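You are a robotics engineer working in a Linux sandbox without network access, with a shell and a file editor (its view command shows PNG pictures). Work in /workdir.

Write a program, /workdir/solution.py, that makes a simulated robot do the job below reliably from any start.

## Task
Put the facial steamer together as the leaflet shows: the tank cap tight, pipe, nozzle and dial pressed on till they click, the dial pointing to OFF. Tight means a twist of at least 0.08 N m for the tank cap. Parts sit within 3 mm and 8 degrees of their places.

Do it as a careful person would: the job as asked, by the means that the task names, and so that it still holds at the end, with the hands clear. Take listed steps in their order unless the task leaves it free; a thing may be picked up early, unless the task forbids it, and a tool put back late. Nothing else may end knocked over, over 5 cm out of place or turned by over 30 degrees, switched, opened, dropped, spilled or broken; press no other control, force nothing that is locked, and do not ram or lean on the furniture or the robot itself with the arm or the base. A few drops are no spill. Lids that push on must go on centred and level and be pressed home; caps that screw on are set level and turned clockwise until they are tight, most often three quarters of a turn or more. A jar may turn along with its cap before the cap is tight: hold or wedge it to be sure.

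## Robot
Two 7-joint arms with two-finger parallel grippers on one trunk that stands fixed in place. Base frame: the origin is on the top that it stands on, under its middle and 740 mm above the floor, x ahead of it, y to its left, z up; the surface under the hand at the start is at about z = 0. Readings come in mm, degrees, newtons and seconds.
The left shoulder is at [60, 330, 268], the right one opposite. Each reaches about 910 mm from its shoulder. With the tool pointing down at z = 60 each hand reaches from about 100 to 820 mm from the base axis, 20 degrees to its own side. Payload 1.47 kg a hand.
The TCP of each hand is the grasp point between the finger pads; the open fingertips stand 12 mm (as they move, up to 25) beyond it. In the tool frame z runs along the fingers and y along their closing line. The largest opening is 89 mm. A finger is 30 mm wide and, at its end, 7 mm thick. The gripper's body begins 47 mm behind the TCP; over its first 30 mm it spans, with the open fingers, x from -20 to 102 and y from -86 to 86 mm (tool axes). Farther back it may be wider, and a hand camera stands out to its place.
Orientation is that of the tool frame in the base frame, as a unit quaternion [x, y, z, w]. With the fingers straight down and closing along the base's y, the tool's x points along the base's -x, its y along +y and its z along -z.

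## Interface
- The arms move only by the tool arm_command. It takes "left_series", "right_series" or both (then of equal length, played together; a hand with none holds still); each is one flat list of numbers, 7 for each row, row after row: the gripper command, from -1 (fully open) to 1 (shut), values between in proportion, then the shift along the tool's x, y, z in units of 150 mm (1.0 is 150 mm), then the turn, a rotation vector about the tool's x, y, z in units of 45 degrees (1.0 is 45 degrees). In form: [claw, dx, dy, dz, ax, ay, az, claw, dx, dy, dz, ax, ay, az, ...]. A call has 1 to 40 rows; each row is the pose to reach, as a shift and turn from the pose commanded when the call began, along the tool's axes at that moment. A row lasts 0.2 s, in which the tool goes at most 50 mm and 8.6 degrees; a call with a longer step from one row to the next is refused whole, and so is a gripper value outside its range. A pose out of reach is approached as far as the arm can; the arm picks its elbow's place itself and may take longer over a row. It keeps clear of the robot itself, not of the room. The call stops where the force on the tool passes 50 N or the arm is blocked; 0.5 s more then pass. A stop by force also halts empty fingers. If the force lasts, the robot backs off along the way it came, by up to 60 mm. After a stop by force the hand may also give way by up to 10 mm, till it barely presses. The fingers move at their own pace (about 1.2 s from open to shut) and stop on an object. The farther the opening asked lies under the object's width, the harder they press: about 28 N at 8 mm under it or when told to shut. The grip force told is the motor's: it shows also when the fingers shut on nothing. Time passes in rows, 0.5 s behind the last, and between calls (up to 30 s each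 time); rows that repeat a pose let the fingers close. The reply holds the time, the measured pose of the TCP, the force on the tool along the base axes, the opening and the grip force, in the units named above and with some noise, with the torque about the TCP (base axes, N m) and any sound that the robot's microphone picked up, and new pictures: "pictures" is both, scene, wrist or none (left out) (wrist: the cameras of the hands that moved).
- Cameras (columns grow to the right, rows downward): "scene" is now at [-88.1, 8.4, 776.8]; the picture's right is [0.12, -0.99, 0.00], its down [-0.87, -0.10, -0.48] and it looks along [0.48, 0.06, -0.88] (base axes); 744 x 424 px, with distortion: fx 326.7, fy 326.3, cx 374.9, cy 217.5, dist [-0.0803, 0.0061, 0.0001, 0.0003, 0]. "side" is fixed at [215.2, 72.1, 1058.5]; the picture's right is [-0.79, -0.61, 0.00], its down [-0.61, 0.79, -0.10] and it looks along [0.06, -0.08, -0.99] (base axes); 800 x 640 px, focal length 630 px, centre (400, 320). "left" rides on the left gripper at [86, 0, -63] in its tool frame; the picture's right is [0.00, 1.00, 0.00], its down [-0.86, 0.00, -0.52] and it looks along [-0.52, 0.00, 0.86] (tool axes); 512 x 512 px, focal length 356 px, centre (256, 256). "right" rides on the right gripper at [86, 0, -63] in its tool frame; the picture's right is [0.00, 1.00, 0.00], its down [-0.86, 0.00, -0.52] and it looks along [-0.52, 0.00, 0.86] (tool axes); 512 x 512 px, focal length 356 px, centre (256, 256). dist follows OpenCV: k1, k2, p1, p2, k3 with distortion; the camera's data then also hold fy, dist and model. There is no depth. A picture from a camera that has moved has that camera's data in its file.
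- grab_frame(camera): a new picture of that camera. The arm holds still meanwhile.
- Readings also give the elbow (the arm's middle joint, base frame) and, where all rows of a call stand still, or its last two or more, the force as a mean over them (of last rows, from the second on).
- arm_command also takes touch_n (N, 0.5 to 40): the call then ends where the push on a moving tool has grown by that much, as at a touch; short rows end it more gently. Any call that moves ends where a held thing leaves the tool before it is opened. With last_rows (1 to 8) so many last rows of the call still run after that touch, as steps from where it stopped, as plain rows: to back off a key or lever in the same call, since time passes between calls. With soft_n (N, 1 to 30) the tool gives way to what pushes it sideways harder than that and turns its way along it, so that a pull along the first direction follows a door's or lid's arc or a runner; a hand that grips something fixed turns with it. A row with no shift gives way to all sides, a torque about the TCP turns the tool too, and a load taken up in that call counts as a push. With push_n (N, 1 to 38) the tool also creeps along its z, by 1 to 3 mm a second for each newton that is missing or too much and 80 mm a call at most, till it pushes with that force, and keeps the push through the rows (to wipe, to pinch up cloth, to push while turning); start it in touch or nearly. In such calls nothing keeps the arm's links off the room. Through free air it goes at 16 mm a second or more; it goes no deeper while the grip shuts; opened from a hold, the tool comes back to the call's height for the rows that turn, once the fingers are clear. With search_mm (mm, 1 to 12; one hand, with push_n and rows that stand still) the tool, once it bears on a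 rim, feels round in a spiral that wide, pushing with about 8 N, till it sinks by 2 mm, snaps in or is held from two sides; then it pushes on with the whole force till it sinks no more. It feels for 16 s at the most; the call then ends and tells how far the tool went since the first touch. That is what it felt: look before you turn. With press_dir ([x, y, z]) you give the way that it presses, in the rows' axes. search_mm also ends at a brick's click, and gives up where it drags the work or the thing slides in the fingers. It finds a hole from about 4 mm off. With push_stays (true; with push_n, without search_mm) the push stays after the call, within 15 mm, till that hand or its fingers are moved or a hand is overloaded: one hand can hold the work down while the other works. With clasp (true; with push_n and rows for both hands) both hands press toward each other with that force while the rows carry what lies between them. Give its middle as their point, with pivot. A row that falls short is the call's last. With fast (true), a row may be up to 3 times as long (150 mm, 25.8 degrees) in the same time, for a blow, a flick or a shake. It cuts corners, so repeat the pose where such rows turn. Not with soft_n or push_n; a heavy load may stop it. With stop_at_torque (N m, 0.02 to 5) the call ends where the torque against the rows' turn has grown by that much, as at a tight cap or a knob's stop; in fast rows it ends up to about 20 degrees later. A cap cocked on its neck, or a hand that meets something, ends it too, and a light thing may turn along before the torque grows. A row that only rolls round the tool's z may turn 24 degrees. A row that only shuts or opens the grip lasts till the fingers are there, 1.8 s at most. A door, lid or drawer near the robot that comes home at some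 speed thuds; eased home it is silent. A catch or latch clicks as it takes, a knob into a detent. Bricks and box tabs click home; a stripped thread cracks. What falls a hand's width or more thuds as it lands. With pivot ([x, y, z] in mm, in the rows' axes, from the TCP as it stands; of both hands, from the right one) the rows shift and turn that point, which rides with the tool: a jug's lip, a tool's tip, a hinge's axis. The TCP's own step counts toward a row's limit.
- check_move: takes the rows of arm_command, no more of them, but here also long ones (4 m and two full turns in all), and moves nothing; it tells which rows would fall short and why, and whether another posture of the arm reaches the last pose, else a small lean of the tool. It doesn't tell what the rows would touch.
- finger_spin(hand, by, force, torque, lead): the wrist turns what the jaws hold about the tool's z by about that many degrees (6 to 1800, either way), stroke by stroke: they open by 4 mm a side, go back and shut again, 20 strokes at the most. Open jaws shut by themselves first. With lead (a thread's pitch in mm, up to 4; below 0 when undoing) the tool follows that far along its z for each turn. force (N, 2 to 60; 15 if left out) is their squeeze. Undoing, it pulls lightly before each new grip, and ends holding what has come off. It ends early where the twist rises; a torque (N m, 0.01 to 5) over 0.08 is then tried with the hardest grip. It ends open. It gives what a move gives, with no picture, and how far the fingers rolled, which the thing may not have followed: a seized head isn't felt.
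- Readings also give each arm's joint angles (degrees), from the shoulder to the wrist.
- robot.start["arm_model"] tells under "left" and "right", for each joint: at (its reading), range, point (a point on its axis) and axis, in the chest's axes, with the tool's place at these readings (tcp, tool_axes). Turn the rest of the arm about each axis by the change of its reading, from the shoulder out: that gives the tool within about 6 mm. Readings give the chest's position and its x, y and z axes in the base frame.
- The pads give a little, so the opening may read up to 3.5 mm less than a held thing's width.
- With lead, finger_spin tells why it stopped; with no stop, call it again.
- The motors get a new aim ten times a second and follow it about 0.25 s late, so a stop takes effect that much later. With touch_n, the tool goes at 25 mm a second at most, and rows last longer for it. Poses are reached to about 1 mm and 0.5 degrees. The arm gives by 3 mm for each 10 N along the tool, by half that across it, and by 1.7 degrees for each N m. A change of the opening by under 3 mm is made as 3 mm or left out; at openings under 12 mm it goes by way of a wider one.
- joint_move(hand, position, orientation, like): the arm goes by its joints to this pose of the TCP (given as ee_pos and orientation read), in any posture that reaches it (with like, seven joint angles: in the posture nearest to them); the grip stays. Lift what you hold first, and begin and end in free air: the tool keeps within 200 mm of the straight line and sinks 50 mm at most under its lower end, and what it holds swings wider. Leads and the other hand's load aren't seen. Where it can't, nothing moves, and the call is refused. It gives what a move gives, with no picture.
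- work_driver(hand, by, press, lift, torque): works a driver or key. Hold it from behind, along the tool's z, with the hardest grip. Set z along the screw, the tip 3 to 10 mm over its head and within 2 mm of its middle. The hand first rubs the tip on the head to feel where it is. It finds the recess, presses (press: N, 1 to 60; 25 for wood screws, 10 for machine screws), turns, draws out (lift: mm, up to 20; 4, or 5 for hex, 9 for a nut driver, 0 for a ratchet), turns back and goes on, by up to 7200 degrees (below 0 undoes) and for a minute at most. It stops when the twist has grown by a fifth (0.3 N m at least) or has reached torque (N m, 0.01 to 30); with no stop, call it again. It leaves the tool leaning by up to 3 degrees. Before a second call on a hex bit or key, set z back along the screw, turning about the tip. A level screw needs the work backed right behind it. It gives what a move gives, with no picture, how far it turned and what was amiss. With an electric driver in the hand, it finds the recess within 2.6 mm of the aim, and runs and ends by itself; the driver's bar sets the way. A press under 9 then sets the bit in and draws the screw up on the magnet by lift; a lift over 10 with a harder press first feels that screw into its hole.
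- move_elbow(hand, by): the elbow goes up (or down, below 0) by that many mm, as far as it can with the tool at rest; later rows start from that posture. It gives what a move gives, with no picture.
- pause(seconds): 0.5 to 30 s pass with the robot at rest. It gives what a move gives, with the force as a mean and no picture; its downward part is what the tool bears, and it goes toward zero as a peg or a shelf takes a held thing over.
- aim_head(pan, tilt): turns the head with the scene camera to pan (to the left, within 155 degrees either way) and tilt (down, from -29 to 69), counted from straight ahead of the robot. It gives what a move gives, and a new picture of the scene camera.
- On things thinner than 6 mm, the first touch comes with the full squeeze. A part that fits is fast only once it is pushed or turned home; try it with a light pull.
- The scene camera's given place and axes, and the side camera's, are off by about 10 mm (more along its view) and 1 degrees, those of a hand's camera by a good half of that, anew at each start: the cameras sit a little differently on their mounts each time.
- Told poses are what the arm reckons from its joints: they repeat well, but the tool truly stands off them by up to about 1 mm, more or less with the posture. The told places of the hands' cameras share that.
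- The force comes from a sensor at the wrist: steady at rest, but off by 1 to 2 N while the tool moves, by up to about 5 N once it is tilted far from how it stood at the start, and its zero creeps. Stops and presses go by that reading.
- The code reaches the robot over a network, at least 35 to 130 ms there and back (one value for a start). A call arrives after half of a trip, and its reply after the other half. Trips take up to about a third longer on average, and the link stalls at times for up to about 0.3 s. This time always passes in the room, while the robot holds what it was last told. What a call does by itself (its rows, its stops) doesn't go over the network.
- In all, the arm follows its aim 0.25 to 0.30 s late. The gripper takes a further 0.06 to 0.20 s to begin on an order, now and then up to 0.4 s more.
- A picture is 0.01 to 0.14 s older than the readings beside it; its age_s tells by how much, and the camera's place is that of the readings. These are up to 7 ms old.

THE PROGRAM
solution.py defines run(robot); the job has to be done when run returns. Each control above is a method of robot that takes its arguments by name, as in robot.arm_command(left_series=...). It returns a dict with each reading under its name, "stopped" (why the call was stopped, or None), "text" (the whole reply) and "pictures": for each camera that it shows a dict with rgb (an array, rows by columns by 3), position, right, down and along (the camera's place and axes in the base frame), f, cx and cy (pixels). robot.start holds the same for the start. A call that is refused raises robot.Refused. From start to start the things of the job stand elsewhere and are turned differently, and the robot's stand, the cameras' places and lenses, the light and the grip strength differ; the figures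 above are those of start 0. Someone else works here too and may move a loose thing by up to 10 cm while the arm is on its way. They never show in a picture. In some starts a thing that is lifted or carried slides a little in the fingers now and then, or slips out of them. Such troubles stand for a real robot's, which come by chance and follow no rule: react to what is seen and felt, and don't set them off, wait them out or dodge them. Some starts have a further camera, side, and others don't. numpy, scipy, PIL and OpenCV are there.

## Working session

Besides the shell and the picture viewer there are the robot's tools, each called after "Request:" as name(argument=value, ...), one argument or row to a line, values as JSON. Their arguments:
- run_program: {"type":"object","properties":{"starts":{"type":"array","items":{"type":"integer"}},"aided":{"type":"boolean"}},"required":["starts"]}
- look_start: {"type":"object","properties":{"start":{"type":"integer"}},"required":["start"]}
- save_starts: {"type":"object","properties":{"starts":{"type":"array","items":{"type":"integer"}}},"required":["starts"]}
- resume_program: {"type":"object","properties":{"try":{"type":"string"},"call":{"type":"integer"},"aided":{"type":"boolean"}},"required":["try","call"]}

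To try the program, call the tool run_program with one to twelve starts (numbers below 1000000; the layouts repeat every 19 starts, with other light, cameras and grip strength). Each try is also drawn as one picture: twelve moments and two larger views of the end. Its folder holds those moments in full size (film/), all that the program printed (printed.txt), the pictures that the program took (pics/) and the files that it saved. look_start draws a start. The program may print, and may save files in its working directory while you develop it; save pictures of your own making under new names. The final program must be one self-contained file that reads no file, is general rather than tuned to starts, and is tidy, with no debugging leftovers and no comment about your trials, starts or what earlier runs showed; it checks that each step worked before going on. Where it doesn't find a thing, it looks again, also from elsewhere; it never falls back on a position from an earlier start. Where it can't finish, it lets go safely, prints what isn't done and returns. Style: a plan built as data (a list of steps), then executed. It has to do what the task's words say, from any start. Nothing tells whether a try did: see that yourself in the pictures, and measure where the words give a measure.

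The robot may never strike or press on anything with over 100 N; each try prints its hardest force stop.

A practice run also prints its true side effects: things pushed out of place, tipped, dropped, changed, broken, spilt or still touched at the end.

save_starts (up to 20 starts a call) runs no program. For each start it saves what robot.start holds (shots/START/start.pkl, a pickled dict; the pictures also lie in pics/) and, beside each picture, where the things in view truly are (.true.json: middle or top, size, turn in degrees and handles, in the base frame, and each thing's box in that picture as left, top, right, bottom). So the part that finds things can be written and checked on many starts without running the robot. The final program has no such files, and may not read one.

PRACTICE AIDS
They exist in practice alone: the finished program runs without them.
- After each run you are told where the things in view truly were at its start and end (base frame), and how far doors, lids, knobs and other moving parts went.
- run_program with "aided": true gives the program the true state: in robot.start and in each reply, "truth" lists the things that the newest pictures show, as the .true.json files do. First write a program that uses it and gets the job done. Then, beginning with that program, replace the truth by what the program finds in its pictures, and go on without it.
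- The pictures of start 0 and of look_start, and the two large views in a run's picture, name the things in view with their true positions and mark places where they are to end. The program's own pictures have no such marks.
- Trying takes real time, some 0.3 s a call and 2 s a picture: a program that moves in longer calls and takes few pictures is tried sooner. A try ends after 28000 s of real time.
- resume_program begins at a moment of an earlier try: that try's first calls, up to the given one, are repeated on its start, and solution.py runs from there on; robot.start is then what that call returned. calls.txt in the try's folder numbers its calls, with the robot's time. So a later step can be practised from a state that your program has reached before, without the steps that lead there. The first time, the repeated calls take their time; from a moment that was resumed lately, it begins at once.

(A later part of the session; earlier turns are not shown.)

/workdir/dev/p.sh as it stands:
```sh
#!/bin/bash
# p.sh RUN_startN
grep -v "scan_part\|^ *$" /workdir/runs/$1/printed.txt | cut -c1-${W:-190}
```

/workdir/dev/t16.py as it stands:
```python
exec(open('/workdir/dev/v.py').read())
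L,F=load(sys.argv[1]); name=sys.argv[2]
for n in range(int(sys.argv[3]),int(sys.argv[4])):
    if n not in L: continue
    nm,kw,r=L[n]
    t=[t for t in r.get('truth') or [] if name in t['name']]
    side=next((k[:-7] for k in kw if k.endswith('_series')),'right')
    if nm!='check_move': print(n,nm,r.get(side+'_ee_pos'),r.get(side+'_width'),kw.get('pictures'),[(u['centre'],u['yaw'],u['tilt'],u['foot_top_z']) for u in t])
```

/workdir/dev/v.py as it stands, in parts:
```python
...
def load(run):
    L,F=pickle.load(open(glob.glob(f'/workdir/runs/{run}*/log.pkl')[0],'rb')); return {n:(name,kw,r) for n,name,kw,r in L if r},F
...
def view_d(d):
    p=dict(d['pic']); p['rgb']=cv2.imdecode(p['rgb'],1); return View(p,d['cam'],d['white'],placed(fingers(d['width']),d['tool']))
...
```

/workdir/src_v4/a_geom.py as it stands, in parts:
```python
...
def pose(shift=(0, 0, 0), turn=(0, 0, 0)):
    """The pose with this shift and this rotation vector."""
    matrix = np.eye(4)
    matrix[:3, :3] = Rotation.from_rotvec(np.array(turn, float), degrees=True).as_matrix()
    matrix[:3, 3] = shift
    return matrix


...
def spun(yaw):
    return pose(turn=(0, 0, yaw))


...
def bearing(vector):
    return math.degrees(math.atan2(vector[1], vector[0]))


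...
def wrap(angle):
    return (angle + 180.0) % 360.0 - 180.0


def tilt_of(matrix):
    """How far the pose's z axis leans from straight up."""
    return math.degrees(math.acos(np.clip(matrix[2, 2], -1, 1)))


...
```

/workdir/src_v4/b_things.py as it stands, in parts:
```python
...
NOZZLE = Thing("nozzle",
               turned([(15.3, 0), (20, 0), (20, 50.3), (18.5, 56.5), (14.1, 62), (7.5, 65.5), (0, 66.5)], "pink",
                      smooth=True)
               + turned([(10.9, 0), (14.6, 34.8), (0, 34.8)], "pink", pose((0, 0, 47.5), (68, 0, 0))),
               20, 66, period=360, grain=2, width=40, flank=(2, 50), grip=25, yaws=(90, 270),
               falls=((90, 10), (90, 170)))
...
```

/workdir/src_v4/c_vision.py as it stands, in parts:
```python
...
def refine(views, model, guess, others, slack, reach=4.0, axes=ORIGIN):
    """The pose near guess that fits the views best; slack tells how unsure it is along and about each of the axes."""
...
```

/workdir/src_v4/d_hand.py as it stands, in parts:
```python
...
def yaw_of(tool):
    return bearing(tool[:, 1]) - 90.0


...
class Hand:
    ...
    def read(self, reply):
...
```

```bash
cd /workdir && for s in 10 12; do echo "=== $s"; W=190 dev/p.sh 035_start$s | awk '/== step 9.0/,/== step 10.0/' | grep -v "check " | cut -c1-190 | head -90; done
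```

```text
=== 10
== step 9.0 set_on nozzle (call 359, cpu 69)
      truth [237.0, -532.0, 41.0] -65.0 0 [4.0, 78.0]
   PICK nozzle right polar [-47.  271.4  53.1  70.8   0.    0.    0. ] stretch 198 leeway 34 tilt 0->0 purchase 24 cpu 69
362 t615 r set_on>take>pick>come_over>fly>rise>move [ 258.  -288.7  229.2] yaw-168 j7 -2 F[-0.1 -0.5 -0.7] T[0.07, 0.0, -0.02] w44.4  
363 t617 r set_on>take>pick>come_over>fly>move [ 244.  -528.4  229.6] yaw-156 j7 -45 F[ 0.1 -0.1 -0.7] T[0.02, 0.03, -0.01] w53.6  
364 LOOK r set_on>take>pick>come_over>look [ 244.1 -528.1  229.6]
      fit nozzle track_round>track>fit_part 0.89/1.00 e47 at[ 245.1 -528.7    4. ] moved[ 0.  -0.2  0. ] err[-0.  -0.5  0. ] -0.9
365 t619 r set_on>take>pick>come_over>lower>move [ 244.1 -528.1  229.6] yaw-156 j7 -45 F[ 0.2 -0.3 -0.6] T[0.04, 0.03, -0.01] w53.6  
366 t624 r set_on>take>pick>come_over>lower>feel [ 243.8 -528.3  120.8] yaw-156 j7 -44 F[ 0.1  0.1 -0.5] T[-0.02, 0.02, 0.0] w53.6  
367 LOOK r set_on>take>pick>come_over>look [ 243.8 -528.1  120.6]
      fit nozzle track_round>track>fit_part 0.91/1.00 e68 at[ 245.1 -528.7    4. ] moved[-0. -0.  0.] err[-0.  -0.5  0. ] -0.6
368 t626 r set_on>take>pick>lower>move [ 244.7 -528.8  120.5] yaw-156 j7 -44 F[ 0.2  0.3 -0.6] T[-0.04, 0.03, 0.01] w53.6  
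369 t630 r set_on>take>pick>lower>feel [ 243.6 -529.    53. ] yaw-156 j7 -45 F[ 0.3 -0.2 -0.5] T[0.03, 0.06, 0.0] w53.6  
370 t632 r set_on>take>pick>set_opening [ 243.6 -529.    53.2] yaw-156 j7 -45 F[ 0.4 -0.  -0.3] T[0.05, 0.06, 0.0] w40.0  
371 t633 r set_on>take>pick>feel [ 244.  -529.1   67.9] yaw-156 j7 -44 F[ 0.2 -0.2 -1.1] T[0.03, 0.03, -0.01] w40.0  
373 t635 r set_on>bring>fly>rise>move [ 244.4 -528.1  248.8] yaw-156 j7 -45 F[ 0.2 -0.1 -1.3] T[0.01, 0.03, 0.0] w40.0  
374 t637 r set_on>bring>fly>move [ 258.6 -288.1  248.6] yaw-198 j7 21 F[ 0.4 -0.2 -0.4] T[0.03, 0.06, 0.0] w39.6  
375 LOOK r set_on>bring>checked_view>look [ 258.6 -288.2  248.5]
      fit nozzle checked_view>see_held>fit 0.59/0.90 e32 at[ 260.  -289.   199.2] moved[ 0.1 -0.5 -0.1] err[ 0.2 -0.   0.2] -4.8
      fit nozzle see_held>best>fit 0.59/0.90 e32 at[ 260.  -289.   199.2] moved[ 0.1 -0.5 -0.1] err[ 0.2 -0.   0.2] -4.8
      fit nozzle see_held>best>fit 0.58/0.91 e31 at[ 260.  -289.   199.2] moved[ 0.1 -0.5  2.1] err[ 0.2 -0.   0.2] -4.8
      fit nozzle see_held>best>fit 0.56/0.91 e28 at[ 260.  -289.   198.6] moved[-5.   1.2 -1.5] err[ 0.3 -0.  -0.4] -4.8
      fit nozzle see_held>best>fit 0.26/0.97 e-22 at[ 249.2 -285.5  181. ] moved[-2.2  0.3  1.4] err[-10.5   3.5 -18. ] -4.7
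      fit nozzle see_held>best>fit 0.52/0.93 e21 at[ 258.9 -288.6  197.2] moved[-1.  -0.1  2.4] err[-0.8  0.4 -1.8] -4.8
      held nozzle before err[0.1 0.5 0.3] -4.8 after err[0.1 0.5 0.3] -4.8 
      fit body set_on>bring>see_body 0.78/0.93 e186 at[ 251.1 -239.5    0.2] moved[0.1 0.2 0.2] err[ 0.1 -0.5  0.2] 0.4
376 t641 r set_on>bring>lower>move [ 258.6 -288.2  248.5] yaw-198 j7 21 F[ 0.3 -0.2 -0.6] T[0.03, 0.05, -0.01] w39.6  
377 t642 r set_on>bring>lower>feel [ 258.3 -288.1  230.1] yaw-198 j7 21 F[ 0.   0.  -0.9] T[-0.01, -0.01, 0.0] w39.6  
378 LOOK r set_on>bring>checked_view>look [ 258.2 -288.1  230.2]
      fit nozzle checked_view>see_held>fit 0.60/0.90 e34 at[ 259.7 -289.   180.9] moved[ 0.3 -0.5 -0.1] err[-0.   0.  -0.1] -4.8
      fit nozzle see_held>best>fit 0.57/0.91 e28 at[ 259.9 -289.   180.4] moved[-4.7  1.1 -1.3] err[ 0.1  0.  -0.6] -4.8
      fit nozzle see_held>best>fit 0.60/0.90 e34 at[ 259.7 -289.   180.9] moved[ 0.3 -0.5 -0.1] err[-0.   0.  -0.1] -4.8
      fit nozzle see_held>best>fit 0.60/0.90 e35 at[ 259.8 -289.   180.9] moved[ 0.3 -0.5  2.1] err[-0.   0.  -0.1] -4.8
      fit nozzle see_held>best>fit 0.28/0.98 e-20 at[ 250.8 -286.1  165.2] moved[-0.6 -0.3  1.7] err[ -9.    3.  -15.8] -4.7
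      fit nozzle see_held>best>fit 0.29/0.97 e-18 at[ 248.9 -285.5  162.2] moved[-2.   0.2  0.9] err[-10.8   3.6 -18.8] -4.7
      held nozzle before err[-0.3  0.6 -0. ] -4.8 after err[-0.3  0.6 -0. ] -4.8 
      fit body set_on>bring>see_body 0.80/0.90 e198 at[ 251.  -239.6   -0. ] moved[-0.1 -0.  -0. ] err[ 0.  -0.6 -0. ] 0.4
      fit stack set_on>bring>see_seat 0.81/0.64 e54 at[ 250.9 -239.6   -0. ] moved[-0.1  0.   0. ] 
379 t646 r set_on>bring>move [ 257.4 -287.7  225.3] yaw-198 j7 21 F[-0.1 -0.1 -0.8] T[0.01, -0.01, -0.01] w39.6  
380 t652 r set_on>insert>feel [ 257.8 -287.7  191.5] yaw-198 j7 21 F[ 0.  -0.1 -0.6] T[0.02, 0.01, -0.02] w39.6  ["stopped in row 25 (right hand): the force on the tool changed by as much as
381 t654 r set_on>insert>push [ 258.  -287.6  189.3] yaw-198 j7 21 F[-2.8 -0.4  4.8] T[-0.04, 0.18, 0.0] w39.6 {'push_n': 6} 
382 t656 r set_on>insert>push [ 257.2 -287.9  185.9] yaw-198 j7 21 F[ 0.3  0.8 11.8] T[0.08, 0.01, 0.0] w39.6 {'push_n': 14} 
383 t658 r set_on>leave>let_go>set_opening [ 257.1 -287.8  185.9] yaw-198 j7 21 F[ 0.1 -0.2 -0.3] T[0.05, 0.03, -0.01] w48.8  
384 t659 r set_on>leave>move [ 256.8 -287.8  242.1] yaw-198 j7 21 F[ 0.2  0.  -0.9] T[0.0, 0.04, -0.01] w48.8  
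== step 9.1 check_aim nozzle (call 384, cpu 73)
      truth [250.0, -286.0, 174.0] -103.0 0 [137.0, 211.0]
386 t660 r check_aim>see_aim>overlook>fly>rise>move [ 256.5 -287.8  266.3] yaw-198 j7 21 F[ 0.5 -0.2 -0.9] T[0.04, 0.07, 0.01] w69.9  
387 t662 r check_aim>see_aim>overlook>fly>move [ 251.4 -287.   282.7] yaw-188 j7 14 F[ 0.1 -0.5 -0.5] T[0.07, 0.02, 0.0] w69.9  
388 LOOK r check_aim>see_aim>overlook>look [ 251.4 -287.   282.7]
      fit body check_aim>see_aim>see_body 0.78/1.00 e156 at[ 250.9 -239.8    0.1] moved[-0.1 -0.3  0.1] err[-0.1 -0.8  0.1] 0.4
      fit nozzle check_aim>see_aim 0.82/1.00 e52 at[ 259.8 -288.7  136.4] moved[ 1.2 -0.3 -0.4] err[ 1.  -0.7 -0.6] -0.2
== step 9.2 press_home nozzle (call 388, cpu 73)
      truth [250.0, -286.0, 174.0] -103.0 0 [137.0, 211.0]
389 LOOK r press_home>look [ 251.4 -287.   282.7]
      fit body press_home>see_body 0.77/1.00 e156 at[ 250.9 -239.8    0.1] moved[ 0.  -0.   0.1] err[-0.1 -0.8  0.1] 0.4
391 t666 r press_home>set_opening [ 251.4 -287.   282.6] yaw-188 j7 14 F[ 0.1 -0.5 -0.5] T[0.07, 0.01, 0.0] w0.0  
392 t668 r press_home>lower>move [ 268.8 -288.6  282.7] yaw-183 j7 10 F[-0.3  0.1 -0.7] T[-0.02, -0.06, -0.01] w0.0  
393 t670 r press_home>lower>feel [ 269.2 -289.   239.1] yaw-183 j7 10 F[ 0.1 -0.2 -0.5] T[0.01, 0.02, -0.01] w0.0  
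394 t673 r press_home>feel [ 268.8 -289.1  227. ] yaw-183 j7 10 F[ 0.  -0.3 -0.5] T[0.04, 0.01, -0.01] w0.0  ["stopped in row 12 (right hand): the force on the tool changed by as much as was
395 t675 r press_home>push [ 269.5 -288.8  226.9] yaw-183 j7 10 F[-0.3 -0.3  5.5] T[0.03, 0.1, -0.01] w0.0 {'push_n': 6} 
396 t677 r press_home>push [ 268.  -288.7  226.5] yaw-183 j7 10 F[ 0.4 -0.6 12.9] T[0.03, 0.13, -0.01] w0.0 {'push_n': 13} 
397 t679 r press_home>push [ 267.9 -288.9  226.3] yaw-183 j7 10 F[-0.7 -0.4 19.8] T[0.06, 0.26, 0.0] w0.0 {'push_n': 20} 
398 t681 r press_home>push [ 267.5 -289.5  225.5] yaw-183 j7 10 F[-0.9 -0.3 25.6] T[0.09, 0.3, 0.01] w0.0 {'push_n': 26} 
399 t683 r press_home>push [ 267.8 -288.8  221.4] yaw-183 j7 10 F[-2.5 -1.4 31.4] T[0.03, 0.42, 0.01] w0.0 {'push_n': 32} ['heard: snap']
400 t685 r press_home>move [ 268.4 -288.9  242.4] yaw-183 j7 10 F[ 0.1 -0.4 -0.5] T[0.06, 0.01, -0.01] w0.0  
401 t686 r press_home>move [ 268.3 -289.2  247.6] yaw-183 j7 10 F[ 0.1 -0.4 -0.5] T[0.04, 0.02, 0.0] w0.0  
== step 10.0 set_on dial (call 401, cpu 74)
=== 12
== step 9.0 set_on nozzle (call 367, cpu 58)
      truth [230.0, -487.0, 41.0] -70.0 0 [4.0, 78.0]
   PICK nozzle right polar [-41.  235.3  53.1  59.6  -0.    0.   -0. ] stretch 162 leeway 40 tilt 0->0 purchase 24 cpu 58
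370 t569 r set_on>take>pick>come_over>fly>rise>move [ 205.9 -229.2  230.2] yaw-148 j7 0 F[-0.5  0.  -1.1] T[-0.02, -0.06, 0.0] w42.3  
371 t571 r set_on>take>pick>come_over>fly>move [ 236.2 -484.6  229.6] yaw-161 j7 -28 F[-0.1 -0.2 -0.5] T[0.01, 0.0, 0.01] w53.6  
372 LOOK r set_on>take>pick>come_over>look [ 236.5 -484.3  229.5]
      fit nozzle track_round>track>fit_part 0.90/1.00 e46 at[ 238.2 -484.4    4. ] moved[ 0.5 -0.2  0. ] err[-0.2 -0.5  0. ] -0.9
373 t573 r set_on>take>pick>come_over>lower>move [ 238.9 -484.4  229.6] yaw-161 j7 -28 F[-0.1 -0.3 -0.1] T[0.03, 0.0, 0.0] w53.6  
374 t578 r set_on>take>pick>come_over>lower>feel [ 239.4 -484.6  120.1] yaw-161 j7 -26 F[ 0.  -0.1 -0.2] T[0.0, 0.01, 0.01] w53.6  
375 LOOK r set_on>take>pick>come_over>look [ 239.4 -484.5  120.1]
      fit nozzle track_round>track>fit_part 0.93/1.00 e69 at[ 238.2 -484.5    4. ] moved[-0.  -0.1  0. ] err[-0.3 -0.6  0. ] -1.0
376 t580 r set_on>take>pick>lower>move [ 239.4 -484.5  120.1] yaw-161 j7 -26 F[-0.1 -0.1 -0.3] T[0.0, 0.0, 0.01] w53.6  
377 t584 r set_on>take>pick>lower>feel [ 238.3 -484.6   52.9] yaw-161 j7 -24 F[ 0.  -0.1 -0.3] T[-0.01, 0.0, 0.01] w53.6  
378 t586 r set_on>take>pick>set_opening [ 238.3 -484.6   52.9] yaw-161 j7 -24 F[-0.2 -0.2 -0.1] T[0.03, -0.03, 0.02] w40.0  
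379 t587 r set_on>take>pick>feel [ 238.4 -484.7   68.1] yaw-161 j7 -25 F[-0.3 -0.4 -0.7] T[0.06, -0.04, 0.0] w40.0  
381 t589 r set_on>bring>fly>rise>move [ 238.6 -483.7  248.1] yaw-161 j7 -28 F[-0.4 -0.9 -0.8] T[0.12, -0.06, 0.0] w40.0  
382 t592 r set_on>bring>fly>move [ 206.1 -229.2  247.5] yaw-193 j7 34 F[-0.1 -0.3 -0.4] T[0.03, 0.0, 0.01] w39.6  
383 LOOK r set_on>bring>checked_view>look [ 206.1 -229.3  247.7]
      fit nozzle checked_view>see_held>fit 0.56/0.92 e27 at[ 205.7 -229.4  198.5] moved[-0.2  0.1 -0.3] err[-0.2 -0.2  0.5] -5.1
      fit nozzle see_held>best>fit 0.56/0.92 e27 at[ 205.7 -229.4  198.5] moved[-0.2  0.1 -0.3] err[-0.2 -0.2  0.5] -5.1
      fit nozzle see_held>best>fit 0.53/0.93 e22 at[ 205.7 -229.5  197.7] moved[-5.4  1.2 -1.5] err[-0.2 -0.2 -0.3] -5.1
      fit nozzle see_held>best>fit 0.56/0.92 e27 at[ 205.7 -229.5  198.4] moved[-0.2  0.1  1.9] err[-0.2 -0.2  0.4] -5.1
      fit nozzle see_held>best>fit 0.33/0.99 e-11 at[ 202.9 -228.9  183.3] moved[ 5.3 -1.3  1.8] err[ -3.    0.4 -14.7] -5.1
      fit nozzle see_held>best>fit 0.53/0.93 e21 at[ 205.  -229.3  197.3] moved[ 4.6 -1.1  0.2] err[-1.  -0.  -0.7] -5.1
      held nozzle before err[-0.  -0.3  0.8] -5.1 after err[-0.  -0.3  0.8] -5.1 
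      fit body set_on>bring>see_body 0.83/0.95 e211 at[ 195.4 -180.8   -0.1] moved[ 0.1  0.2 -0.1] err[ 0.4 -0.8 -0.1] -0.2
384 t595 r set_on>bring>lower>move [ 206.7 -228.2  247.7] yaw-193 j7 34 F[-0.1 -0.5 -1. ] T[0.06, -0.01, 0.01] w39.6  
385 t597 r set_on>bring>lower>feel [ 206.7 -228.3  229.3] yaw-193 j7 34 F[-0.2 -0.4 -0.9] T[0.05, -0.03, 0.0] w39.6  
386 LOOK r set_on>bring>checked_view>look [ 206.8 -228.4  229.5]
      fit nozzle checked_view>see_held>fit 0.60/0.92 e33 at[ 206.5 -228.6  180.1] moved[-0.1  0.  -0.5] err[ 0.6 -0.3  0.1] -5.1
      held nozzle before err[ 0.7 -0.4  0.6] -5.1 after err[ 0.7 -0.4  0.6] -5.1 
      fit body set_on>bring>see_body 0.84/0.92 e217 at[ 195.5 -180.6   -0.1] moved[ 0.1  0.2 -0.1] err[ 0.5 -0.6 -0.1] -0.2
      fit stack set_on>bring>see_seat 0.82/0.67 e57 at[ 195.4 -180.5   -0.1] moved[-0.1  0.1  0. ] 
387 t599 r set_on>bring>move [ 206.8 -228.2  224.9] yaw-193 j7 34 F[-0.3 -0.4 -0.5] T[0.05, -0.04, 0.01] w39.6  
388 t605 r set_on>insert>feel [ 206.5 -228.1  188.9] yaw-193 j7 34 F[ 0.5  0.1 -0.8] T[0.06, 0.05, 0.01] w39.6  ["stopped in row 27 (right hand): the force on the tool changed by as much as 
389 t607 r set_on>insert>push [ 207.  -228.4  186.6] yaw-193 j7 34 F[-1.8 -0.7  4.1] T[0.01, 0.09, 0.01] w39.6 {'push_n': 6} 
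390 t609 r set_on>insert>push [ 206.1 -228.2  184.9] yaw-193 j7 34 F[ 0.6 -2.8 12.6] T[-0.04, -0.1, -0.01] w39.6 {'push_n': 14} 
391 t611 r set_on>leave>let_go>set_opening [ 206.2 -228.2  184.8] yaw-193 j7 34 F[-0.3 -0.5  0.1] T[0.06, -0.04, 0.0] w48.8  
392 t612 r set_on>leave>move [ 206.1 -229.5  241.9] yaw-193 j7 34 F[-0.4 -0.6 -0.4] T[0.08, -0.05, 0.0] w48.8  
== step 9.1 check_aim nozzle (call 392, cpu 60)
      truth [197.0, -227.0, 173.0] -98.0 2 [135.0, 211.0]
394 t614 r check_aim>see_aim>overlook>fly>rise>move [ 205.8 -229.3  264.7] yaw-193 j7 34 F[-0.4  0.  -0.4] T[0.0, -0.05, 0.0] w69.9  
395 t615 r check_aim>see_aim>overlook>fly>move [ 200.1 -227.5  281.5] yaw-186 j7 29 F[ 0.  -1.  -0.9] T[0.14, 0.0, 0.02] w69.9  
396 LOOK r check_aim>see_aim>overlook>look [ 200.1 -227.5  281.4]
      fit body check_aim>see_aim>see_body 0.78/1.00 e159 at[ 195.6 -180.6    0.1] moved[ 0.1 -0.1  0.1] err[ 0.6 -0.6  0.1] -0.4
      fit nozzle check_aim>see_aim 0.85/1.00 e53 at[ 206.5 -228.4  134.7] moved[-0.3  0.1 -1.4] err[ 0.6 -0.2 -0.3] 0.2
!! TROUBLE the nozzle is 6 degrees off
Trying to click the nozzle onto the pipe: the nozzle is 6 degrees off.
397 pause {'seconds': 3}
== step 9.0 set_on nozzle (call 397, cpu 60)
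      truth [197.0, -227.0, 173.0] -98.0 2 [135.0, 211.0]
   PICK nozzle right polar [ 35.2 177.  183.8 -43.   -0.2   2.2  -0. ] stretch 187 leeway 56 tilt 2->0 purchase 24 cpu 61
400 t621 r set_on>take>pick>come_over>fly>move [ 204.5 -228.5  229.9] yaw-188 j7 31 F[-0.3 -0.3  0.1] T[0.03, -0.03, 0.01] w52.9  
401 LOOK r set_on>take>pick>come_over>look [ 204.5 -228.5  230.2]
      fit nozzle track_round>track>fit_part 0.88/1.00 e67 at[ 205.7 -228.4  135.1] moved[-0.8  0.1  0.4] err[-0.2 -0.1  0.1] 0.2
402 t624 r set_on>take>pick>come_over>lower>move [ 204.8 -228.5  251.4] yaw-188 j7 30 F[-0.4 -0.3 -0.7] T[0.03, -0.05, 0.0] w52.9  
403 t624 r set_on>take>pick>come_over>lower>feel [ 204.8 -228.4  251.3] yaw-188 j7 30 F[-0.2 -0.2 -0.5] T[0.0, -0.02, 0.0] w52.9  
404 LOOK r set_on>take>pick>come_over>look [ 204.8 -228.4  251.3]
      fit nozzle track_round>track>fit_part 0.86/1.00 e61 at[ 206.4 -228.4  134.9] moved[ 0.7 -0.1 -0.2] err[ 0.4 -0.2 -0.1] 0.1
405 t626 r set_on>take>pick>lower>move [ 204.9 -227.3  251.2] yaw-188 j7 31 F[ 0.  -0.7 -0.5] T[0.08, 0.01, 0.0] w52.9  
406 t630 r set_on>take>pick>lower>feel [ 204.5 -227.7  184. ] yaw-188 j7 31 F[ 0.  -0.6  0. ] T[0.08, 0.01, 0.01] w52.9  
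407 t632 r set_on>take>pick>set_opening [ 204.5 -227.8  184.1] yaw-188 j7 31 F[-0.3 -0.5 -0.1] T[0.06, -0.04, 0.01] w40.0  
408 t633 r set_on>straighten [ 205.7 -228.1  184.4] yaw-193 j7 34 F[ 0.2 -1.4 -0.3] T[0.0, -0.17, 0.1] w40.0  
409 t634 r set_on>insert>feel [ 205.8 -228.2  184.4] yaw-193 j7 34 F[-0.5 -1.1 -0.1] T[0.04, -0.1, 0.07] w40.0  ["stopped in row 3 (right hand): the force on the tool changed by as much as w
410 t636 r set_on>insert>push [ 206.  -228.   184.3] yaw-194 j7 34 F[-2.7 -2.7  6. ] T[-0.03, 0.03, 0.03] w40.0 {'push_n': 6} 
411 t638 r set_on>insert>push [ 205.6 -228.4  183.1] yaw-193 j7 34 F[ 0.2 -1.1 13.5] T[0.07, -0.01, 0.01] w40.0 {'push_n': 14} 
412 t640 r set_on>leave>let_go>set_opening [ 205.5 -228.4  183. ] yaw-193 j7 34 F[-0.3 -0.9 -0.3] T[0.12, -0.03, 0.01] w48.8  
413 t641 r set_on>leave>move [ 204.7 -228.5  241.5] yaw-194 j7 34 F[-0.3 -0.9 -0.9] T[0.12, -0.03, 0.0] w48.8  
== step 9.1 check_aim nozzle (call 413, cpu 61)
      truth [198.0, -226.0, 172.0] -103.0 0 [135.0, 210.0]
415 t643 r check_aim>see_aim>overlook>fly>rise>move [ 204.7 -228.4  262.1] yaw-194 j7 34 F[-0.4 -0.6 -0.3] T[0.08, -0.05, 0.01] w69.9  
416 t644 r check_aim>see_aim>overlook>fly>move [ 199.3 -227.8  279.3] yaw-186 j7 29 F[-0.1 -0.5 -0.6] T[0.07, 0.0, 0.0] w69.9  
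417 LOOK r check_aim>see_aim>overlook>look [ 199.4 -227.8  279.1]
      fit body check_aim>see_aim>see_body 0.81/1.00 e172 at[ 195.6 -180.8    0.3] moved[-0.  -0.1  0.3] err[ 0.6 -0.8  0.3] -0.3
      fit nozzle check_aim>see_aim 0.90/1.00 e60 at[ 208.1 -228.6  134. ] moved[ 1.3  0.  -0.1] err[ 1.3 -0.6 -1. ] -0.5
== step 9.2 press_home nozzle (call 417, cpu 61)
      truth [198.0, -226.0, 172.0] -103.0 0 [135.0, 210.0]
418 LOOK r press_home>look [ 199.4 -227.8  279.1]
      fit body press_home>see_body 0.82/1.00 e172 at[ 195.6 -180.8    0.3] moved[0.  0.  0.3] err[ 0.6 -0.8  0.3] -0.4
420 t649 r press_home>set_opening [ 199.4 -227.8  279.1] yaw-186 j7 29 F[-0.2 -0.6 -0.5] T[0.1, -0.03, 0.01] w0.0  
421 t650 r press_home>lower>move [ 216.3 -231.2  279.8] yaw-194 j7 35 F[-0.3 -0.4 -0.4] T[0.04, -0.05, 0.01] w0.0  
422 t653 r press_home>lower>feel [ 216.5 -230.8  235.6] yaw-193 j7 35 F[-0.3 -0.4 -0.2] T[0.06, -0.03, 0.02] w0.0  
423 t656 r press_home>feel [ 216.5 -230.9  225.4] yaw-193 j7 36 F[-0.4 -0.6  0.2] T[0.05, 0.0, 0.02] w0.0  ["stopped in row 10 (right hand): the force on the tool changed by as much as was a
424 t658 r press_home>push [ 216.8 -230.6  225.4] yaw-193 j7 36 F[-0.9 -1.1  5.3] T[0.05, 0.03, 0.01] w0.0 {'push_n': 6} 
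425 t660 r press_home>push [ 215.5 -231.4  225. ] yaw-193 j7 36 F[-0.3 -0.4 12.6] T[0.11, 0.11, 0.02] w0.0 {'push_n': 13} 
426 t662 r press_home>push [ 216.3 -230.8  221.6] yaw-193 j7 36 F[ 1.2 -0.6 19.5] T[0.07, 0.14, 0.0] w0.0 {'push_n': 20} ['heard: snap']
427 t663 r press_home>move [ 216.9 -231.4  241.9] yaw-194 j7 35 F[-0.4 -0.2 -0.6] T[0.02, -0.06, 0.01] w0.0  
== step 10.0 set_on dial (call 427, cpu 62)
```

```bash
cd /workdir && cat dev/t20.py; python dev/t16.py 035_start10 nozzle 366 376; grep -h "held nozzle" runs/03[0-5]*/printed.txt | awk '{print $0}' | cut -c1-100 | awk 'NR%2==0' | head -60
```

```text
exec(open('/workdir/dev/v.py').read())
from multiprocessing import Pool
D=pickle.load(open('/workdir/dev/held.pkl','rb'))
def one(a):
    k,s,th=a; d=D[k]; v=view_d(d); p=BY[d['part']]; T=d['tool']; w=T@d['held']; t=d['truth']
    pads = T @ pose((0, 0, fingertip(p.width) - 6))
    w0=raised(pads@tipped(-th)@inverse(pads)@w,s)
    h=Hand.__new__(Hand); h.tool=T; h.width=d['width']; h.load=Load(p,inverse(T)@w0,d['width'],ORIGIN)
    ok=see_held(h,v); g=h.carried()
    return d['run'],d['n'],p.name,s,th,ok,apply(g,p.middle)-apply(w,p.middle),abs(tilt_of(g)-tilt_of(w)),t['centre'][2]-apply(w,p.middle)[2]-4*(p is NOZZLE),t['tilt']
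if __name__=='__main__':
    rng=np.random.default_rng(0)
    with Pool(2) as P:
        R=P.map(one,[(k,0,0) for k in range(len(D))])
        for r in R:
            if np.linalg.norm(r[6])>0.5 or r[7]>1 or abs(r[8])>2.5: print(r[:3],r[5],r[6],'tilt %.0f'%r[7],'true dz %.1f tilt %d'%r[8:])
        good=[k for k,r in enumerate(R) if abs(r[8])<2.5][::2]
        R2=P.map(one,[(k,rng.uniform(3,BY[D[k]['part']].height-BY[D[k]['part']].grip-2),rng.choice([0,0,rng.uniform(-30,30)])) for k in good])
        bad=[r for r in R2 if np.linalg.norm(r[6])>2.5 or r[7]>6]
        for r in bad: print('S',r[:3],'s%.0f th%.0f'%r[3:5],r[5],r[6],'%.0f'%r[7])
        print(len(bad),len(R2))
366 arm_command [243.8, -528.3, 120.8] 53.6 None [([237.0, -532.0, 41.0], -65.0, 0, [4.0, 78.0])]
367 arm_command [243.8, -528.1, 120.6] 53.6 wrist [([237.0, -532.0, 41.0], -65.0, 0, [4.0, 78.0])]
368 arm_command [244.7, -528.8, 120.5] 53.6 None [([237.0, -532.0, 41.0], -65.0, 0, [4.0, 78.0])]
369 arm_command [243.6, -529.0, 53.0] 53.6 None [([237.0, -532.0, 41.0], -65.0, 0, [4.0, 78.0])]
370 arm_command [243.6, -529.0, 53.2] 40.0 None [([237.0, -532.0, 41.0], -65.0, 0, [4.0, 78.0])]
371 arm_command [244.0, -529.1, 67.9] 40.0 None [([237.0, -532.0, 56.0], -65.0, 0, [19.0, 93.0])]
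373 arm_command [244.4, -528.1, 248.8] 40.0 None [([238.0, -531.0, 237.0], -65.0, 0, [200.0, 274.0])]
374 arm_command [258.6, -288.1, 248.6] 39.6 None [([251.0, -287.0, 236.0], -103.0, 1, [199.0, 274.0])]
375 arm_command [258.6, -288.2, 248.5] 39.6 wrist [([251.0, -287.0, 236.0], -103.0, 1, [199.0, 274.0])]
      held nozzle before err[-0.7 -0.1  0.4] -0.7 after err[-0.7 -0.1  0.4] -0.7 
      held nozzle before err[-0.3 -1.   0.3] -0.3 after err[-0.3 -1.   0.3] -0.3 
      held nozzle before err[-0.4  0.1  0.4] -0.6 after err[-0.4  0.1  0.4] -0.6 
      held nozzle before err[-0.4 -0.7  0. ] -0.2 after err[-0.4 -0.7  0. ] -0.2 
      held nozzle before err[-0.8 -0.1  0.4] -0.8 after err[-0.8 -0.1  0.4] -0.8 
      held nozzle before err[-0.3  0.1  0.4] -0.8 after err[-0.3  0.1  0.4] -0.8 
      held nozzle before err[-0.1 -0.7 -0.4] -0.5 after err[-0.1 -0.7 -0.4] -0.5 
      held nozzle before err[-1.2 -0.2 -0.3] 0.5 after err[-1.2 -0.2 -0.3] 0.5 
      held nozzle before err[ 0.2 -0.6 -0.4] -0.7 after err[ 0.2 -0.6 -0.4] -0.7 
      held nozzle before err[-1.  -0.7 -0.6] -0.0 after err[-1.  -0.7 -0.6] -0.0 
      held nozzle before err[-0.2 -0.  -0.5] -0.8 after err[-0.2 -0.  -0.5] -0.8 
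      held nozzle before err[ 1.1 -0.8  1.3] 3.9 after err[ 1.1 -0.8  1.3] 3.9 
      held nozzle before err[-0.3  0.6 -0. ] -4.8 after err[-0.3  0.6 -0. ] -4.8 
      held nozzle before err[-0.6 -0.6 -0.1] 0.2 after err[-0.6 -0.6 -0.1] 0.2 
      held nozzle before err[ 0.7 -0.4  0.6] -5.1 after err[ 0.7 -0.4  0.6] -5.1 
      held nozzle before err[-0.2 -0.2  1.1] -5.7 after err[-0.2 -0.2  1.1] -5.7 
      held nozzle before err[ 1.2 -0.1  0.5] 0.1 after err[ 1.2 -0.1  0.5] 0.1 
```

```bash
cd /workdir && grep -l "held.pkl" dev/*.py; cat dev/v.py; cat $(grep -l "dump.*held.pkl" dev/*.py)
```

```text
dev/mkheld.py
dev/t17.py
dev/t18.py
dev/t20.py
import sys, pickle, time, json, glob
for f in sorted(glob.glob('/workdir/src/[a-%s]_*.py'%globals().get('UPTO','z'))): exec(open(f).read())
np.set_printoptions(precision=1, suppress=True, linewidth=200)
NAMES={'steamer leaflet':LEAFLET,'steamer body':BODY,'charcoal filter':FILTER,'water tank':TANK,'tank cap':CAP,'steam pipe':PIPE,'aroma basket':BASKET,'aroma wick':WICK,'swivel nozzle':NOZZLE,'dial knob':DIAL,'left steamer tray':TRAY,'right steamer tray':TRAY}
BY={t.name:t for t in NAMES.values()}
def true_pose(t):
    p=upright(t['centre'][0],t['centre'][1],t['foot_top_z'][0],t['yaw'])
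    if 'nozzle' in t['name']: p=p@pose((0,9,0))
    return p
def rgb_of(view): return np.clip(view.colours@np.linalg.inv(CHANNELS.T),0,255)
def tool_of(rep,side):
    T=np.eye(4); T[:3,:3]=Rotation.from_quat(rep[side+'_orientation']).as_matrix(); T[:3,3]=rep[side+'_ee_pos']; return T
def own(rep,side): return placed(fingers(rep[side+'_width']),tool_of(rep,side))
def load(run):
    L,F=pickle.load(open(glob.glob(f'/workdir/runs/{run}*/log.pkl')[0],'rb')); return {n:(name,kw,r) for n,name,kw,r in L if r},F
def pic_of(rep):
    p=dict(next(iter(rep['pictures'].values()))); p['rgb']=cv2.imdecode(p['rgb'],1); return p
def view_of(L,n,cam,white=1.0):
    rep=L[n][2]; side=next(iter(rep['pictures'])); return View(pic_of(rep),cam,white,own(rep,side) if side!='scene' else ())
def crop(v,model,where,others=(),size=260,half=None,dots=True,gamma=.7):
    u=v.project(apply(where,skin_of(model,5))); c=(u.min(0)+u.max(0))/2; half=half or (u.max(0)-u.min(0)).max()*.62
    S=size/2/half; M=np.array([[-S,0,size/2+S*c[0]],[0,-S,size/2+S*c[1]]])
    im=cv2.warpAffine(np.clip(255*(rgb_of(v)[:,:,::-1]/255)**gamma,0,255).astype(np.uint8),M,(size,size),flags=cv2.INTER_CUBIC)
    if dots:
        m=Match(v,model,where,others)
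        for q,h,r in zip(v.project(apply(where,m.shape.points))@M[:,:2].T+M[:,2],m.hits,m.shape.rim):
            cv2.circle(im,tuple(int(x) for x in np.round(q)),1,((0,255,0) if r else (255,255,0)) if h>.5 else ((0,0,255) if r else (255,0,255)),-1)
    return im
def sheet(ims,cols,f='/workdir/dev/a.png'):
    ims=ims+[ims[0]*0]*(-len(ims)%cols); cv2.imwrite(f,np.vstack([np.hstack(ims[k:k+cols]) for k in range(0,len(ims),cols)]))
def label(im,t): cv2.putText(im,t,(3,12),0,.42,(0,0,0),3); cv2.putText(im,t,(3,12),0,.42,(0,255,255),1); return im
def dataset(): return pickle.load(open('/workdir/dev/set.pkl','rb'))
def view_d(d):
    p=dict(d['pic']); p['rgb']=cv2.imdecode(p['rgb'],1); return View(p,d['cam'],d['white'],placed(fingers(d['width']),d['tool']))
TN={t.name:k for k,t in NAMES.items()}
exec(open('/workdir/dev/v.py').read())
out=[]
for d in sorted(glob.glob('/workdir/runs/0*_start*')):
    nm=d.split('/')[-1]
    if nm[:3]<'025' or nm[:3] in('026','027','028','029','032','033'): continue
    try: L,F=load(nm+'/')
    except Exception as e:
        try: LOG,F=pickle.load(open(d+'/log.pkl','rb')); L={n:(a,k,r) for n,a,k,r in LOG if r}
        except Exception: continue
    seen=set(); grip={}
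    for n in sorted(L):
        a,kw,r=L[n]
        side=next((k[:-7] for k in kw if k.endswith('_series')),None)
        if a!='arm_command' or not side: continue
        T=tool_of(r,side); w=r[side+'_width']; held=None
        for t in r.get('truth') or []:
            p=NAMES.get(t['name'])
            if p in PARTS and abs(w-p.width)<2.5 and r[side+'_finger_force']>5:
                c=apply(inverse(T),t['centre'])
                if np.linalg.norm(c)<90 and abs(c[1])<6: held=(p,t)
        if not held: grip.pop(side,None); continue
        p,t=held
        if side not in grip:
            if t['tilt']>2: continue
            h=inverse(T)@true_pose(t); h[1,3]-=apply(h,p.middle)[1]; grip[side]=h
        if kw.get('pictures'):
            fs=[f for f in F if f[0]==n]
            if fs: out.append(dict(run=nm,n=n,part=p.name,pic=next(iter(r['pictures'].values())),cam=fs[0][3][-1],white=fs[0][11],width=w,tool=T,held=grip[side],truth=t))
pickle.dump(out,open('/workdir/dev/held.pkl','wb')); print(len(out))
```

```bash
cd /workdir && sed -i "s/load(nm+'\/')/load(nm+'\/..\/'+nm)/" dev/mkheld.py && sed -i 's#glob.glob(f./workdir/runs/{run}\*/log.pkl.)\[0\]#(glob.glob(f"/workdir/runs/{run}/log.pkl") or glob.glob(f"/workdir/runs/{run}*/log.pkl"))[0]#' dev/v.py && sed -i "s/load(nm+'\/..\/'+nm)/load(nm)/" dev/mkheld.py && grep -n "def load" -A1 dev/v.py && python dev/mkheld.py && cat > dev/t25.py <<'EOF'
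exec(open('/workdir/dev/v.py').read())
D=[d for d in pickle.load(open('/workdir/dev/held.pkl','rb')) if d['part']=='nozzle']
rng=np.random.default_rng(0)
for d in D:
    v=view_d(d); p=NOZZLE; T=d['tool']; w=T@d['held']; t=d['truth']; o=[]
    for e in (0,rng.uniform(-10,10),rng.choice([-15,15])):
        f=refine([v],p.model,w@spun(e),[],(2,.5,2,0,4,6),5,spun(yaw_of(T)))
        o.append('e%5.1f -> %5.1f s%.2f'%(wrap(bearing((w@spun(e))[:,0])-t['yaw']),wrap(bearing(f.pose[:,0])-t['yaw']),f.support))
    print(d['run'],d['n'],'tilt',t['tilt'],'lean %.0f'%(180-tilt_of(T)),' | '.join(o))
EOF
python dev/t25.py
```

```text
14:def load(run):
15-    L,F=pickle.load(open((glob.glob(f"/workdir/runs/{run}/log.pkl") or glob.glob(f"/workdir/runs/{run}*/log.pkl"))[0],'rb')); return {n:(name,kw,r) for n,name,kw,r in L if r},F
512
025_start0 360 tilt 1 lean 0 e -4.7 ->  -4.8 s0.56 | e -2.0 ->   1.0 s0.61 | e 10.3 ->   8.1 s0.54
025_start0 363 tilt 1 lean 0 e -4.7 ->  -6.4 s0.56 | e-13.9 -> -12.1 s0.57 | e-19.7 -> -19.9 s0.53
025_start0 389 tilt 1 lean 0 e  0.2 ->  -0.8 s0.58 | e -9.5 ->  -6.4 s0.55 | e-14.8 -> -13.8 s0.53
025_start0 391 tilt 1 lean 0 e  0.2 ->  -0.8 s0.61 | e  8.5 ->   7.0 s0.54 | e 15.2 ->  14.8 s0.54
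025_start11 318 tilt 0 lean 0 e -0.7 ->  -0.8 s0.65 | e  1.4 ->  -0.8 s0.65 | e 14.3 ->  15.5 s0.60
025_start11 321 tilt 0 lean 0 e -0.7 ->  -0.9 s0.64 | e  0.2 ->  -0.9 s0.64 | e 14.3 ->  15.3 s0.60
025_start14 363 tilt 0 lean 0 e  0.9 ->   0.4 s0.65 | e  9.6 ->   9.3 s0.55 | e-14.1 -> -13.0 s0.58
025_start14 365 tilt 0 lean 0 e  0.8 ->   0.5 s0.65 | e -9.2 ->  -7.6 s0.56 | e 15.8 ->  14.0 s0.55
025_start2 390 tilt 0 lean 0 e -0.1 ->   0.8 s0.70 | e  7.1 ->  11.4 s0.62 | e 14.9 ->  14.1 s0.64
025_start2 392 tilt 0 lean 0 e -0.1 ->   0.6 s0.68 | e  4.5 ->   0.5 s0.69 | e-15.1 -> -11.5 s0.60
030_start0 401 tilt 0 lean 1 e  0.5 ->   0.5 s0.59 | e -6.0 ->  -4.8 s0.56 | e-14.5 -> -13.0 s0.54
030_start0 404 tilt 0 lean 0 e -0.1 ->  -0.6 s0.61 | e  0.7 ->  -0.6 s0.61 | e 14.9 ->  13.2 s0.55
030_start1 380 tilt 0 lean 1 e -0.1 ->  -0.6 s0.64 | e -4.1 ->  -0.5 s0.65 | e-15.1 -> -16.6 s0.62
030_start1 383 tilt 0 lean 1 e -0.0 ->  -0.5 s0.68 | e -9.5 ->  -9.0 s0.65 | e-15.0 -> -14.1 s0.64
030_start10 322 tilt 0 lean 0 e  0.5 ->   0.2 s0.68 | e -7.0 ->  -4.6 s0.59 | e-14.5 -> -16.1 s0.54
030_start10 325 tilt 0 lean 0 e -0.1 ->  -0.3 s0.68 | e  2.9 ->  -0.3 s0.69 | e 14.9 ->  13.0 s0.54
030_start11 297 tilt 0 lean 1 e -0.1 ->   0.2 s0.64 | e  2.2 ->   0.3 s0.65 | e 14.9 ->  15.4 s0.60
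030_start11 300 tilt 0 lean 1 e -0.1 ->   0.2 s0.66 | e  9.8 ->   8.1 s0.54 | e-15.1 -> -16.4 s0.56
031_start12 322 tilt 0 lean 0 e  0.4 ->   0.0 s0.72 | e 10.0 ->  10.8 s0.57 | e-14.6 -> -13.9 s0.54
031_start12 324 tilt 0 lean 0 e  0.4 ->  -0.1 s0.74 | e  3.4 ->  -0.1 s0.74 | e 15.4 ->  16.3 s0.61
031_start13 311 tilt 0 lean 0 e -0.2 ->   0.7 s0.70 | e  3.5 ->   0.7 s0.70 | e 14.8 ->  11.9 s0.55
031_start13 313 tilt 0 lean 0 e -0.2 ->   0.8 s0.70 | e -7.5 ->  -4.1 s0.58 | e-15.2 -> -16.7 s0.56
031_start15 363 tilt 0 lean 1 e  0.2 ->  -0.3 s0.72 | e  4.7 ->   4.8 s0.63 | e 15.2 ->  15.8 s0.61
031_start15 365 tilt 0 lean 1 e  0.2 ->  -0.2 s0.70 | e -3.6 ->  -0.2 s0.72 | e 15.2 ->  16.5 s0.61
031_start16 414 tilt 0 lean 1 e  0.4 ->  -0.6 s0.58 | e  0.1 ->  -0.6 s0.58 | e 15.4 ->  14.7 s0.52
031_start16 417 tilt 0 lean 1 e  0.4 ->  -0.9 s0.55 | e  9.1 ->   6.9 s0.51 | e 15.4 ->  14.5 s0.51
031_start17 341 tilt 0 lean 0 e  0.7 ->  -0.2 s0.67 | e -2.2 ->  -0.3 s0.68 | e 15.7 ->  15.6 s0.60
031_start17 344 tilt 0 lean 0 e  0.7 ->   0.2 s0.64 | e -2.9 ->   0.4 s0.65 | e 15.7 ->  14.0 s0.58
031_start3 791 tilt 0 lean 0 e -0.8 ->  -0.4 s0.73 | e  1.1 ->  -0.4 s0.73 | e 14.2 ->  10.2 s0.54
031_start3 794 tilt 0 lean 0 e -0.8 ->  -0.5 s0.73 | e -3.0 ->  -0.4 s0.73 | e-15.8 -> -11.7 s0.58
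031_start3 917 tilt 0 lean 1 e  0.4 ->  -0.2 s0.71 | e  8.2 ->   6.9 s0.53 | e-14.6 -> -14.2 s0.53
031_start3 919 tilt 0 lean 1 e  0.4 ->  -0.4 s0.74 | e  2.8 ->  -0.4 s0.74 | e-14.6 -> -12.5 s0.59
031_start4 323 tilt 1 lean 8 e  3.8 ->   0.2 s0.66 | e -4.5 ->  -4.3 s0.58 | e-11.2 -> -13.3 s0.56
031_start4 326 tilt 1 lean 8 e  3.8 ->   0.1 s0.65 | e  9.5 ->   9.0 s0.59 | e 18.8 ->  16.2 s0.57
031_start5 323 tilt 0 lean 0 e -0.2 ->  -0.5 s0.72 | e -5.4 ->  -5.3 s0.63 | e 14.8 ->  18.3 s0.66
031_start5 326 tilt 0 lean 0 e -0.2 ->  -0.3 s0.72 | e -9.0 ->  -7.7 s0.66 | e 14.8 ->  18.5 s0.68
031_start6 326 tilt 0 lean 0 e  0.0 ->   0.8 s0.56 | e -3.3 ->   0.9 s0.56 | e 15.0 ->  13.7 s0.51
031_start6 329 tilt 0 lean 0 e  0.0 ->   0.4 s0.54 | e -1.0 ->   0.3 s0.55 | e-15.0 -> -13.7 s0.50
031_start7 342 tilt 0 lean 0 e  0.7 ->  -0.6 s0.59 | e  6.6 ->   5.4 s0.56 | e 15.7 ->  17.1 s0.56
031_start7 344 tilt 0 lean 0 e  0.7 ->  -0.2 s0.59 | e -8.3 -> -10.5 s0.56 | e-14.3 -> -13.9 s0.56
031_start8 323 tilt 0 lean 0 e -0.4 ->  -0.3 s0.64 | e -2.3 ->  -0.2 s0.63 | e 14.6 ->  14.3 s0.52
031_start8 325 tilt 0 lean 0 e -0.4 ->  -0.2 s0.64 | e -8.6 ->  -9.3 s0.52 | e-15.4 -> -18.2 s0.52
031_start9 369 tilt 0 lean 0 e -0.2 ->  -0.6 s0.66 | e  1.4 ->  -0.6 s0.66 | e 14.8 ->  15.9 s0.49
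031_start9 371 tilt 0 lean 0 e -0.2 ->  -0.7 s0.69 | e  3.2 ->  -0.7 s0.69 | e-15.2 -> -14.9 s0.50
034_start1 478 tilt 0 lean 0 e  0.1 ->   0.2 s0.67 | e -5.9 ->  -8.2 s0.60 | e 15.1 ->  18.1 s0.60
034_start1 480 tilt 0 lean 0 e  0.1 ->  -0.1 s0.66 | e -2.6 ->   0.0 s0.66 | e 15.1 ->  17.9 s0.62
034_start11 527 tilt 0 lean 0 e  0.0 ->   1.3 s0.62 | e -7.9 ->  -8.4 s0.56 | e 15.0 ->  15.2 s0.56
034_start11 530 tilt 0 lean 0 e  0.0 ->   0.9 s0.65 | e  8.5 ->  10.0 s0.57 | e 15.0 ->  14.4 s0.57
034_start12 373 tilt 28 lean 0 e  0.8 ->   0.9 s0.24 | e -0.4 ->   0.8 s0.24 | e-14.2 -> -14.0 s0.25
034_start12 415 tilt 28 lean 0 e  0.7 ->   1.3 s0.22 | e  0.7 ->   1.3 s0.22 | e 15.7 ->  21.5 s0.26
034_start12 457 tilt 27 lean 0 e -5.6 ->  -3.6 s0.21 | e -7.1 ->  -6.5 s0.23 | e  9.4 ->  10.7 s0.22
034_start12 500 tilt 28 lean 0 e -8.3 -> -10.5 s0.19 | e  1.6 ->  -0.7 s0.20 | e  6.7 ->   7.6 s0.19
034_start12 541 tilt 19 lean 0 e -9.6 -> -10.1 s0.29 | e -0.7 ->  -1.4 s0.28 | e-24.6 -> -25.7 s0.28
034_start17 323 tilt 0 lean 0 e  0.2 ->  -0.1 s0.64 | e  5.3 ->   5.0 s0.58 | e-14.8 -> -16.0 s0.58
034_start17 325 tilt 0 lean 0 e  0.2 ->   0.1 s0.65 | e  0.1 ->   0.2 s0.65 | e-14.8 -> -14.2 s0.58
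034_start18 432 tilt 0 lean 0 e -0.4 ->  -0.6 s0.66 | e  5.3 ->   4.8 s0.57 | e 14.6 ->  13.8 s0.55
034_start18 435 tilt 0 lean 0 e -0.4 ->  -0.2 s0.66 | e -2.1 ->  -0.2 s0.66 | e-15.4 -> -14.3 s0.56
034_start3 371 tilt 0 lean 0 e  0.0 ->  -0.2 s0.69 | e  4.3 ->  -0.2 s0.69 | e 15.0 ->  13.3 s0.54
034_start3 374 tilt 0 lean 1 e  0.0 ->  -0.0 s0.68 | e  8.7 ->  11.7 s0.55 | e-15.0 -> -14.6 s0.54
034_start4 320 tilt 2 lean 8 e  3.2 ->  -0.0 s0.66 | e  7.8 ->   4.5 s0.60 | e-11.8 -> -10.6 s0.56
034_start4 323 tilt 2 lean 8 e  3.8 ->   0.6 s0.68 | e 12.3 ->  12.0 s0.61 | e 18.8 ->  19.0 s0.62
035_start10 375 tilt 1 lean 1 e -4.2 ->  -0.4 s0.71 | e-13.9 -> -16.4 s0.56 | e 10.8 ->  12.2 s0.61
035_start10 378 tilt 1 lean 1 e -4.2 ->  -0.2 s0.70 | e  3.1 ->  -0.2 s0.70 | e-19.2 -> -20.4 s0.56
035_start11 415 tilt 0 lean 0 e  0.2 ->   0.4 s0.65 | e  9.4 ->  10.1 s0.55 | e 15.2 ->  13.6 s0.56
035_start11 418 tilt 0 lean 0 e  0.2 ->   1.0 s0.64 | e -6.8 ->  -4.9 s0.61 | e 15.2 ->  15.2 s0.60
035_start12 383 tilt 1 lean 0 e -4.1 ->   0.0 s0.70 | e  3.7 ->   0.0 s0.71 | e 10.9 ->  11.8 s0.58
035_start12 386 tilt 1 lean 0 e -4.1 ->  -0.0 s0.73 | e  2.4 ->   0.0 s0.72 | e-19.1 -> -17.5 s0.54
035_start13 391 tilt 1 lean 0 e -5.2 ->   0.4 s0.71 | e-10.6 ->  -9.5 s0.52 | e-20.2 -> -20.5 s0.53
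035_start13 394 tilt 1 lean 0 e -5.2 ->   0.2 s0.70 | e  0.8 ->   0.2 s0.69 | e-20.2 -> -20.0 s0.54
035_start26 327 tilt 1 lean 1 e -0.1 ->   0.1 s0.72 | e -4.8 ->  -5.8 s0.57 | e 14.9 ->  13.2 s0.57
035_start26 330 tilt 0 lean 0 e -0.1 ->   0.1 s0.73 | e  0.7 ->   0.1 s0.73 | e 14.9 ->  12.2 s0.55
```

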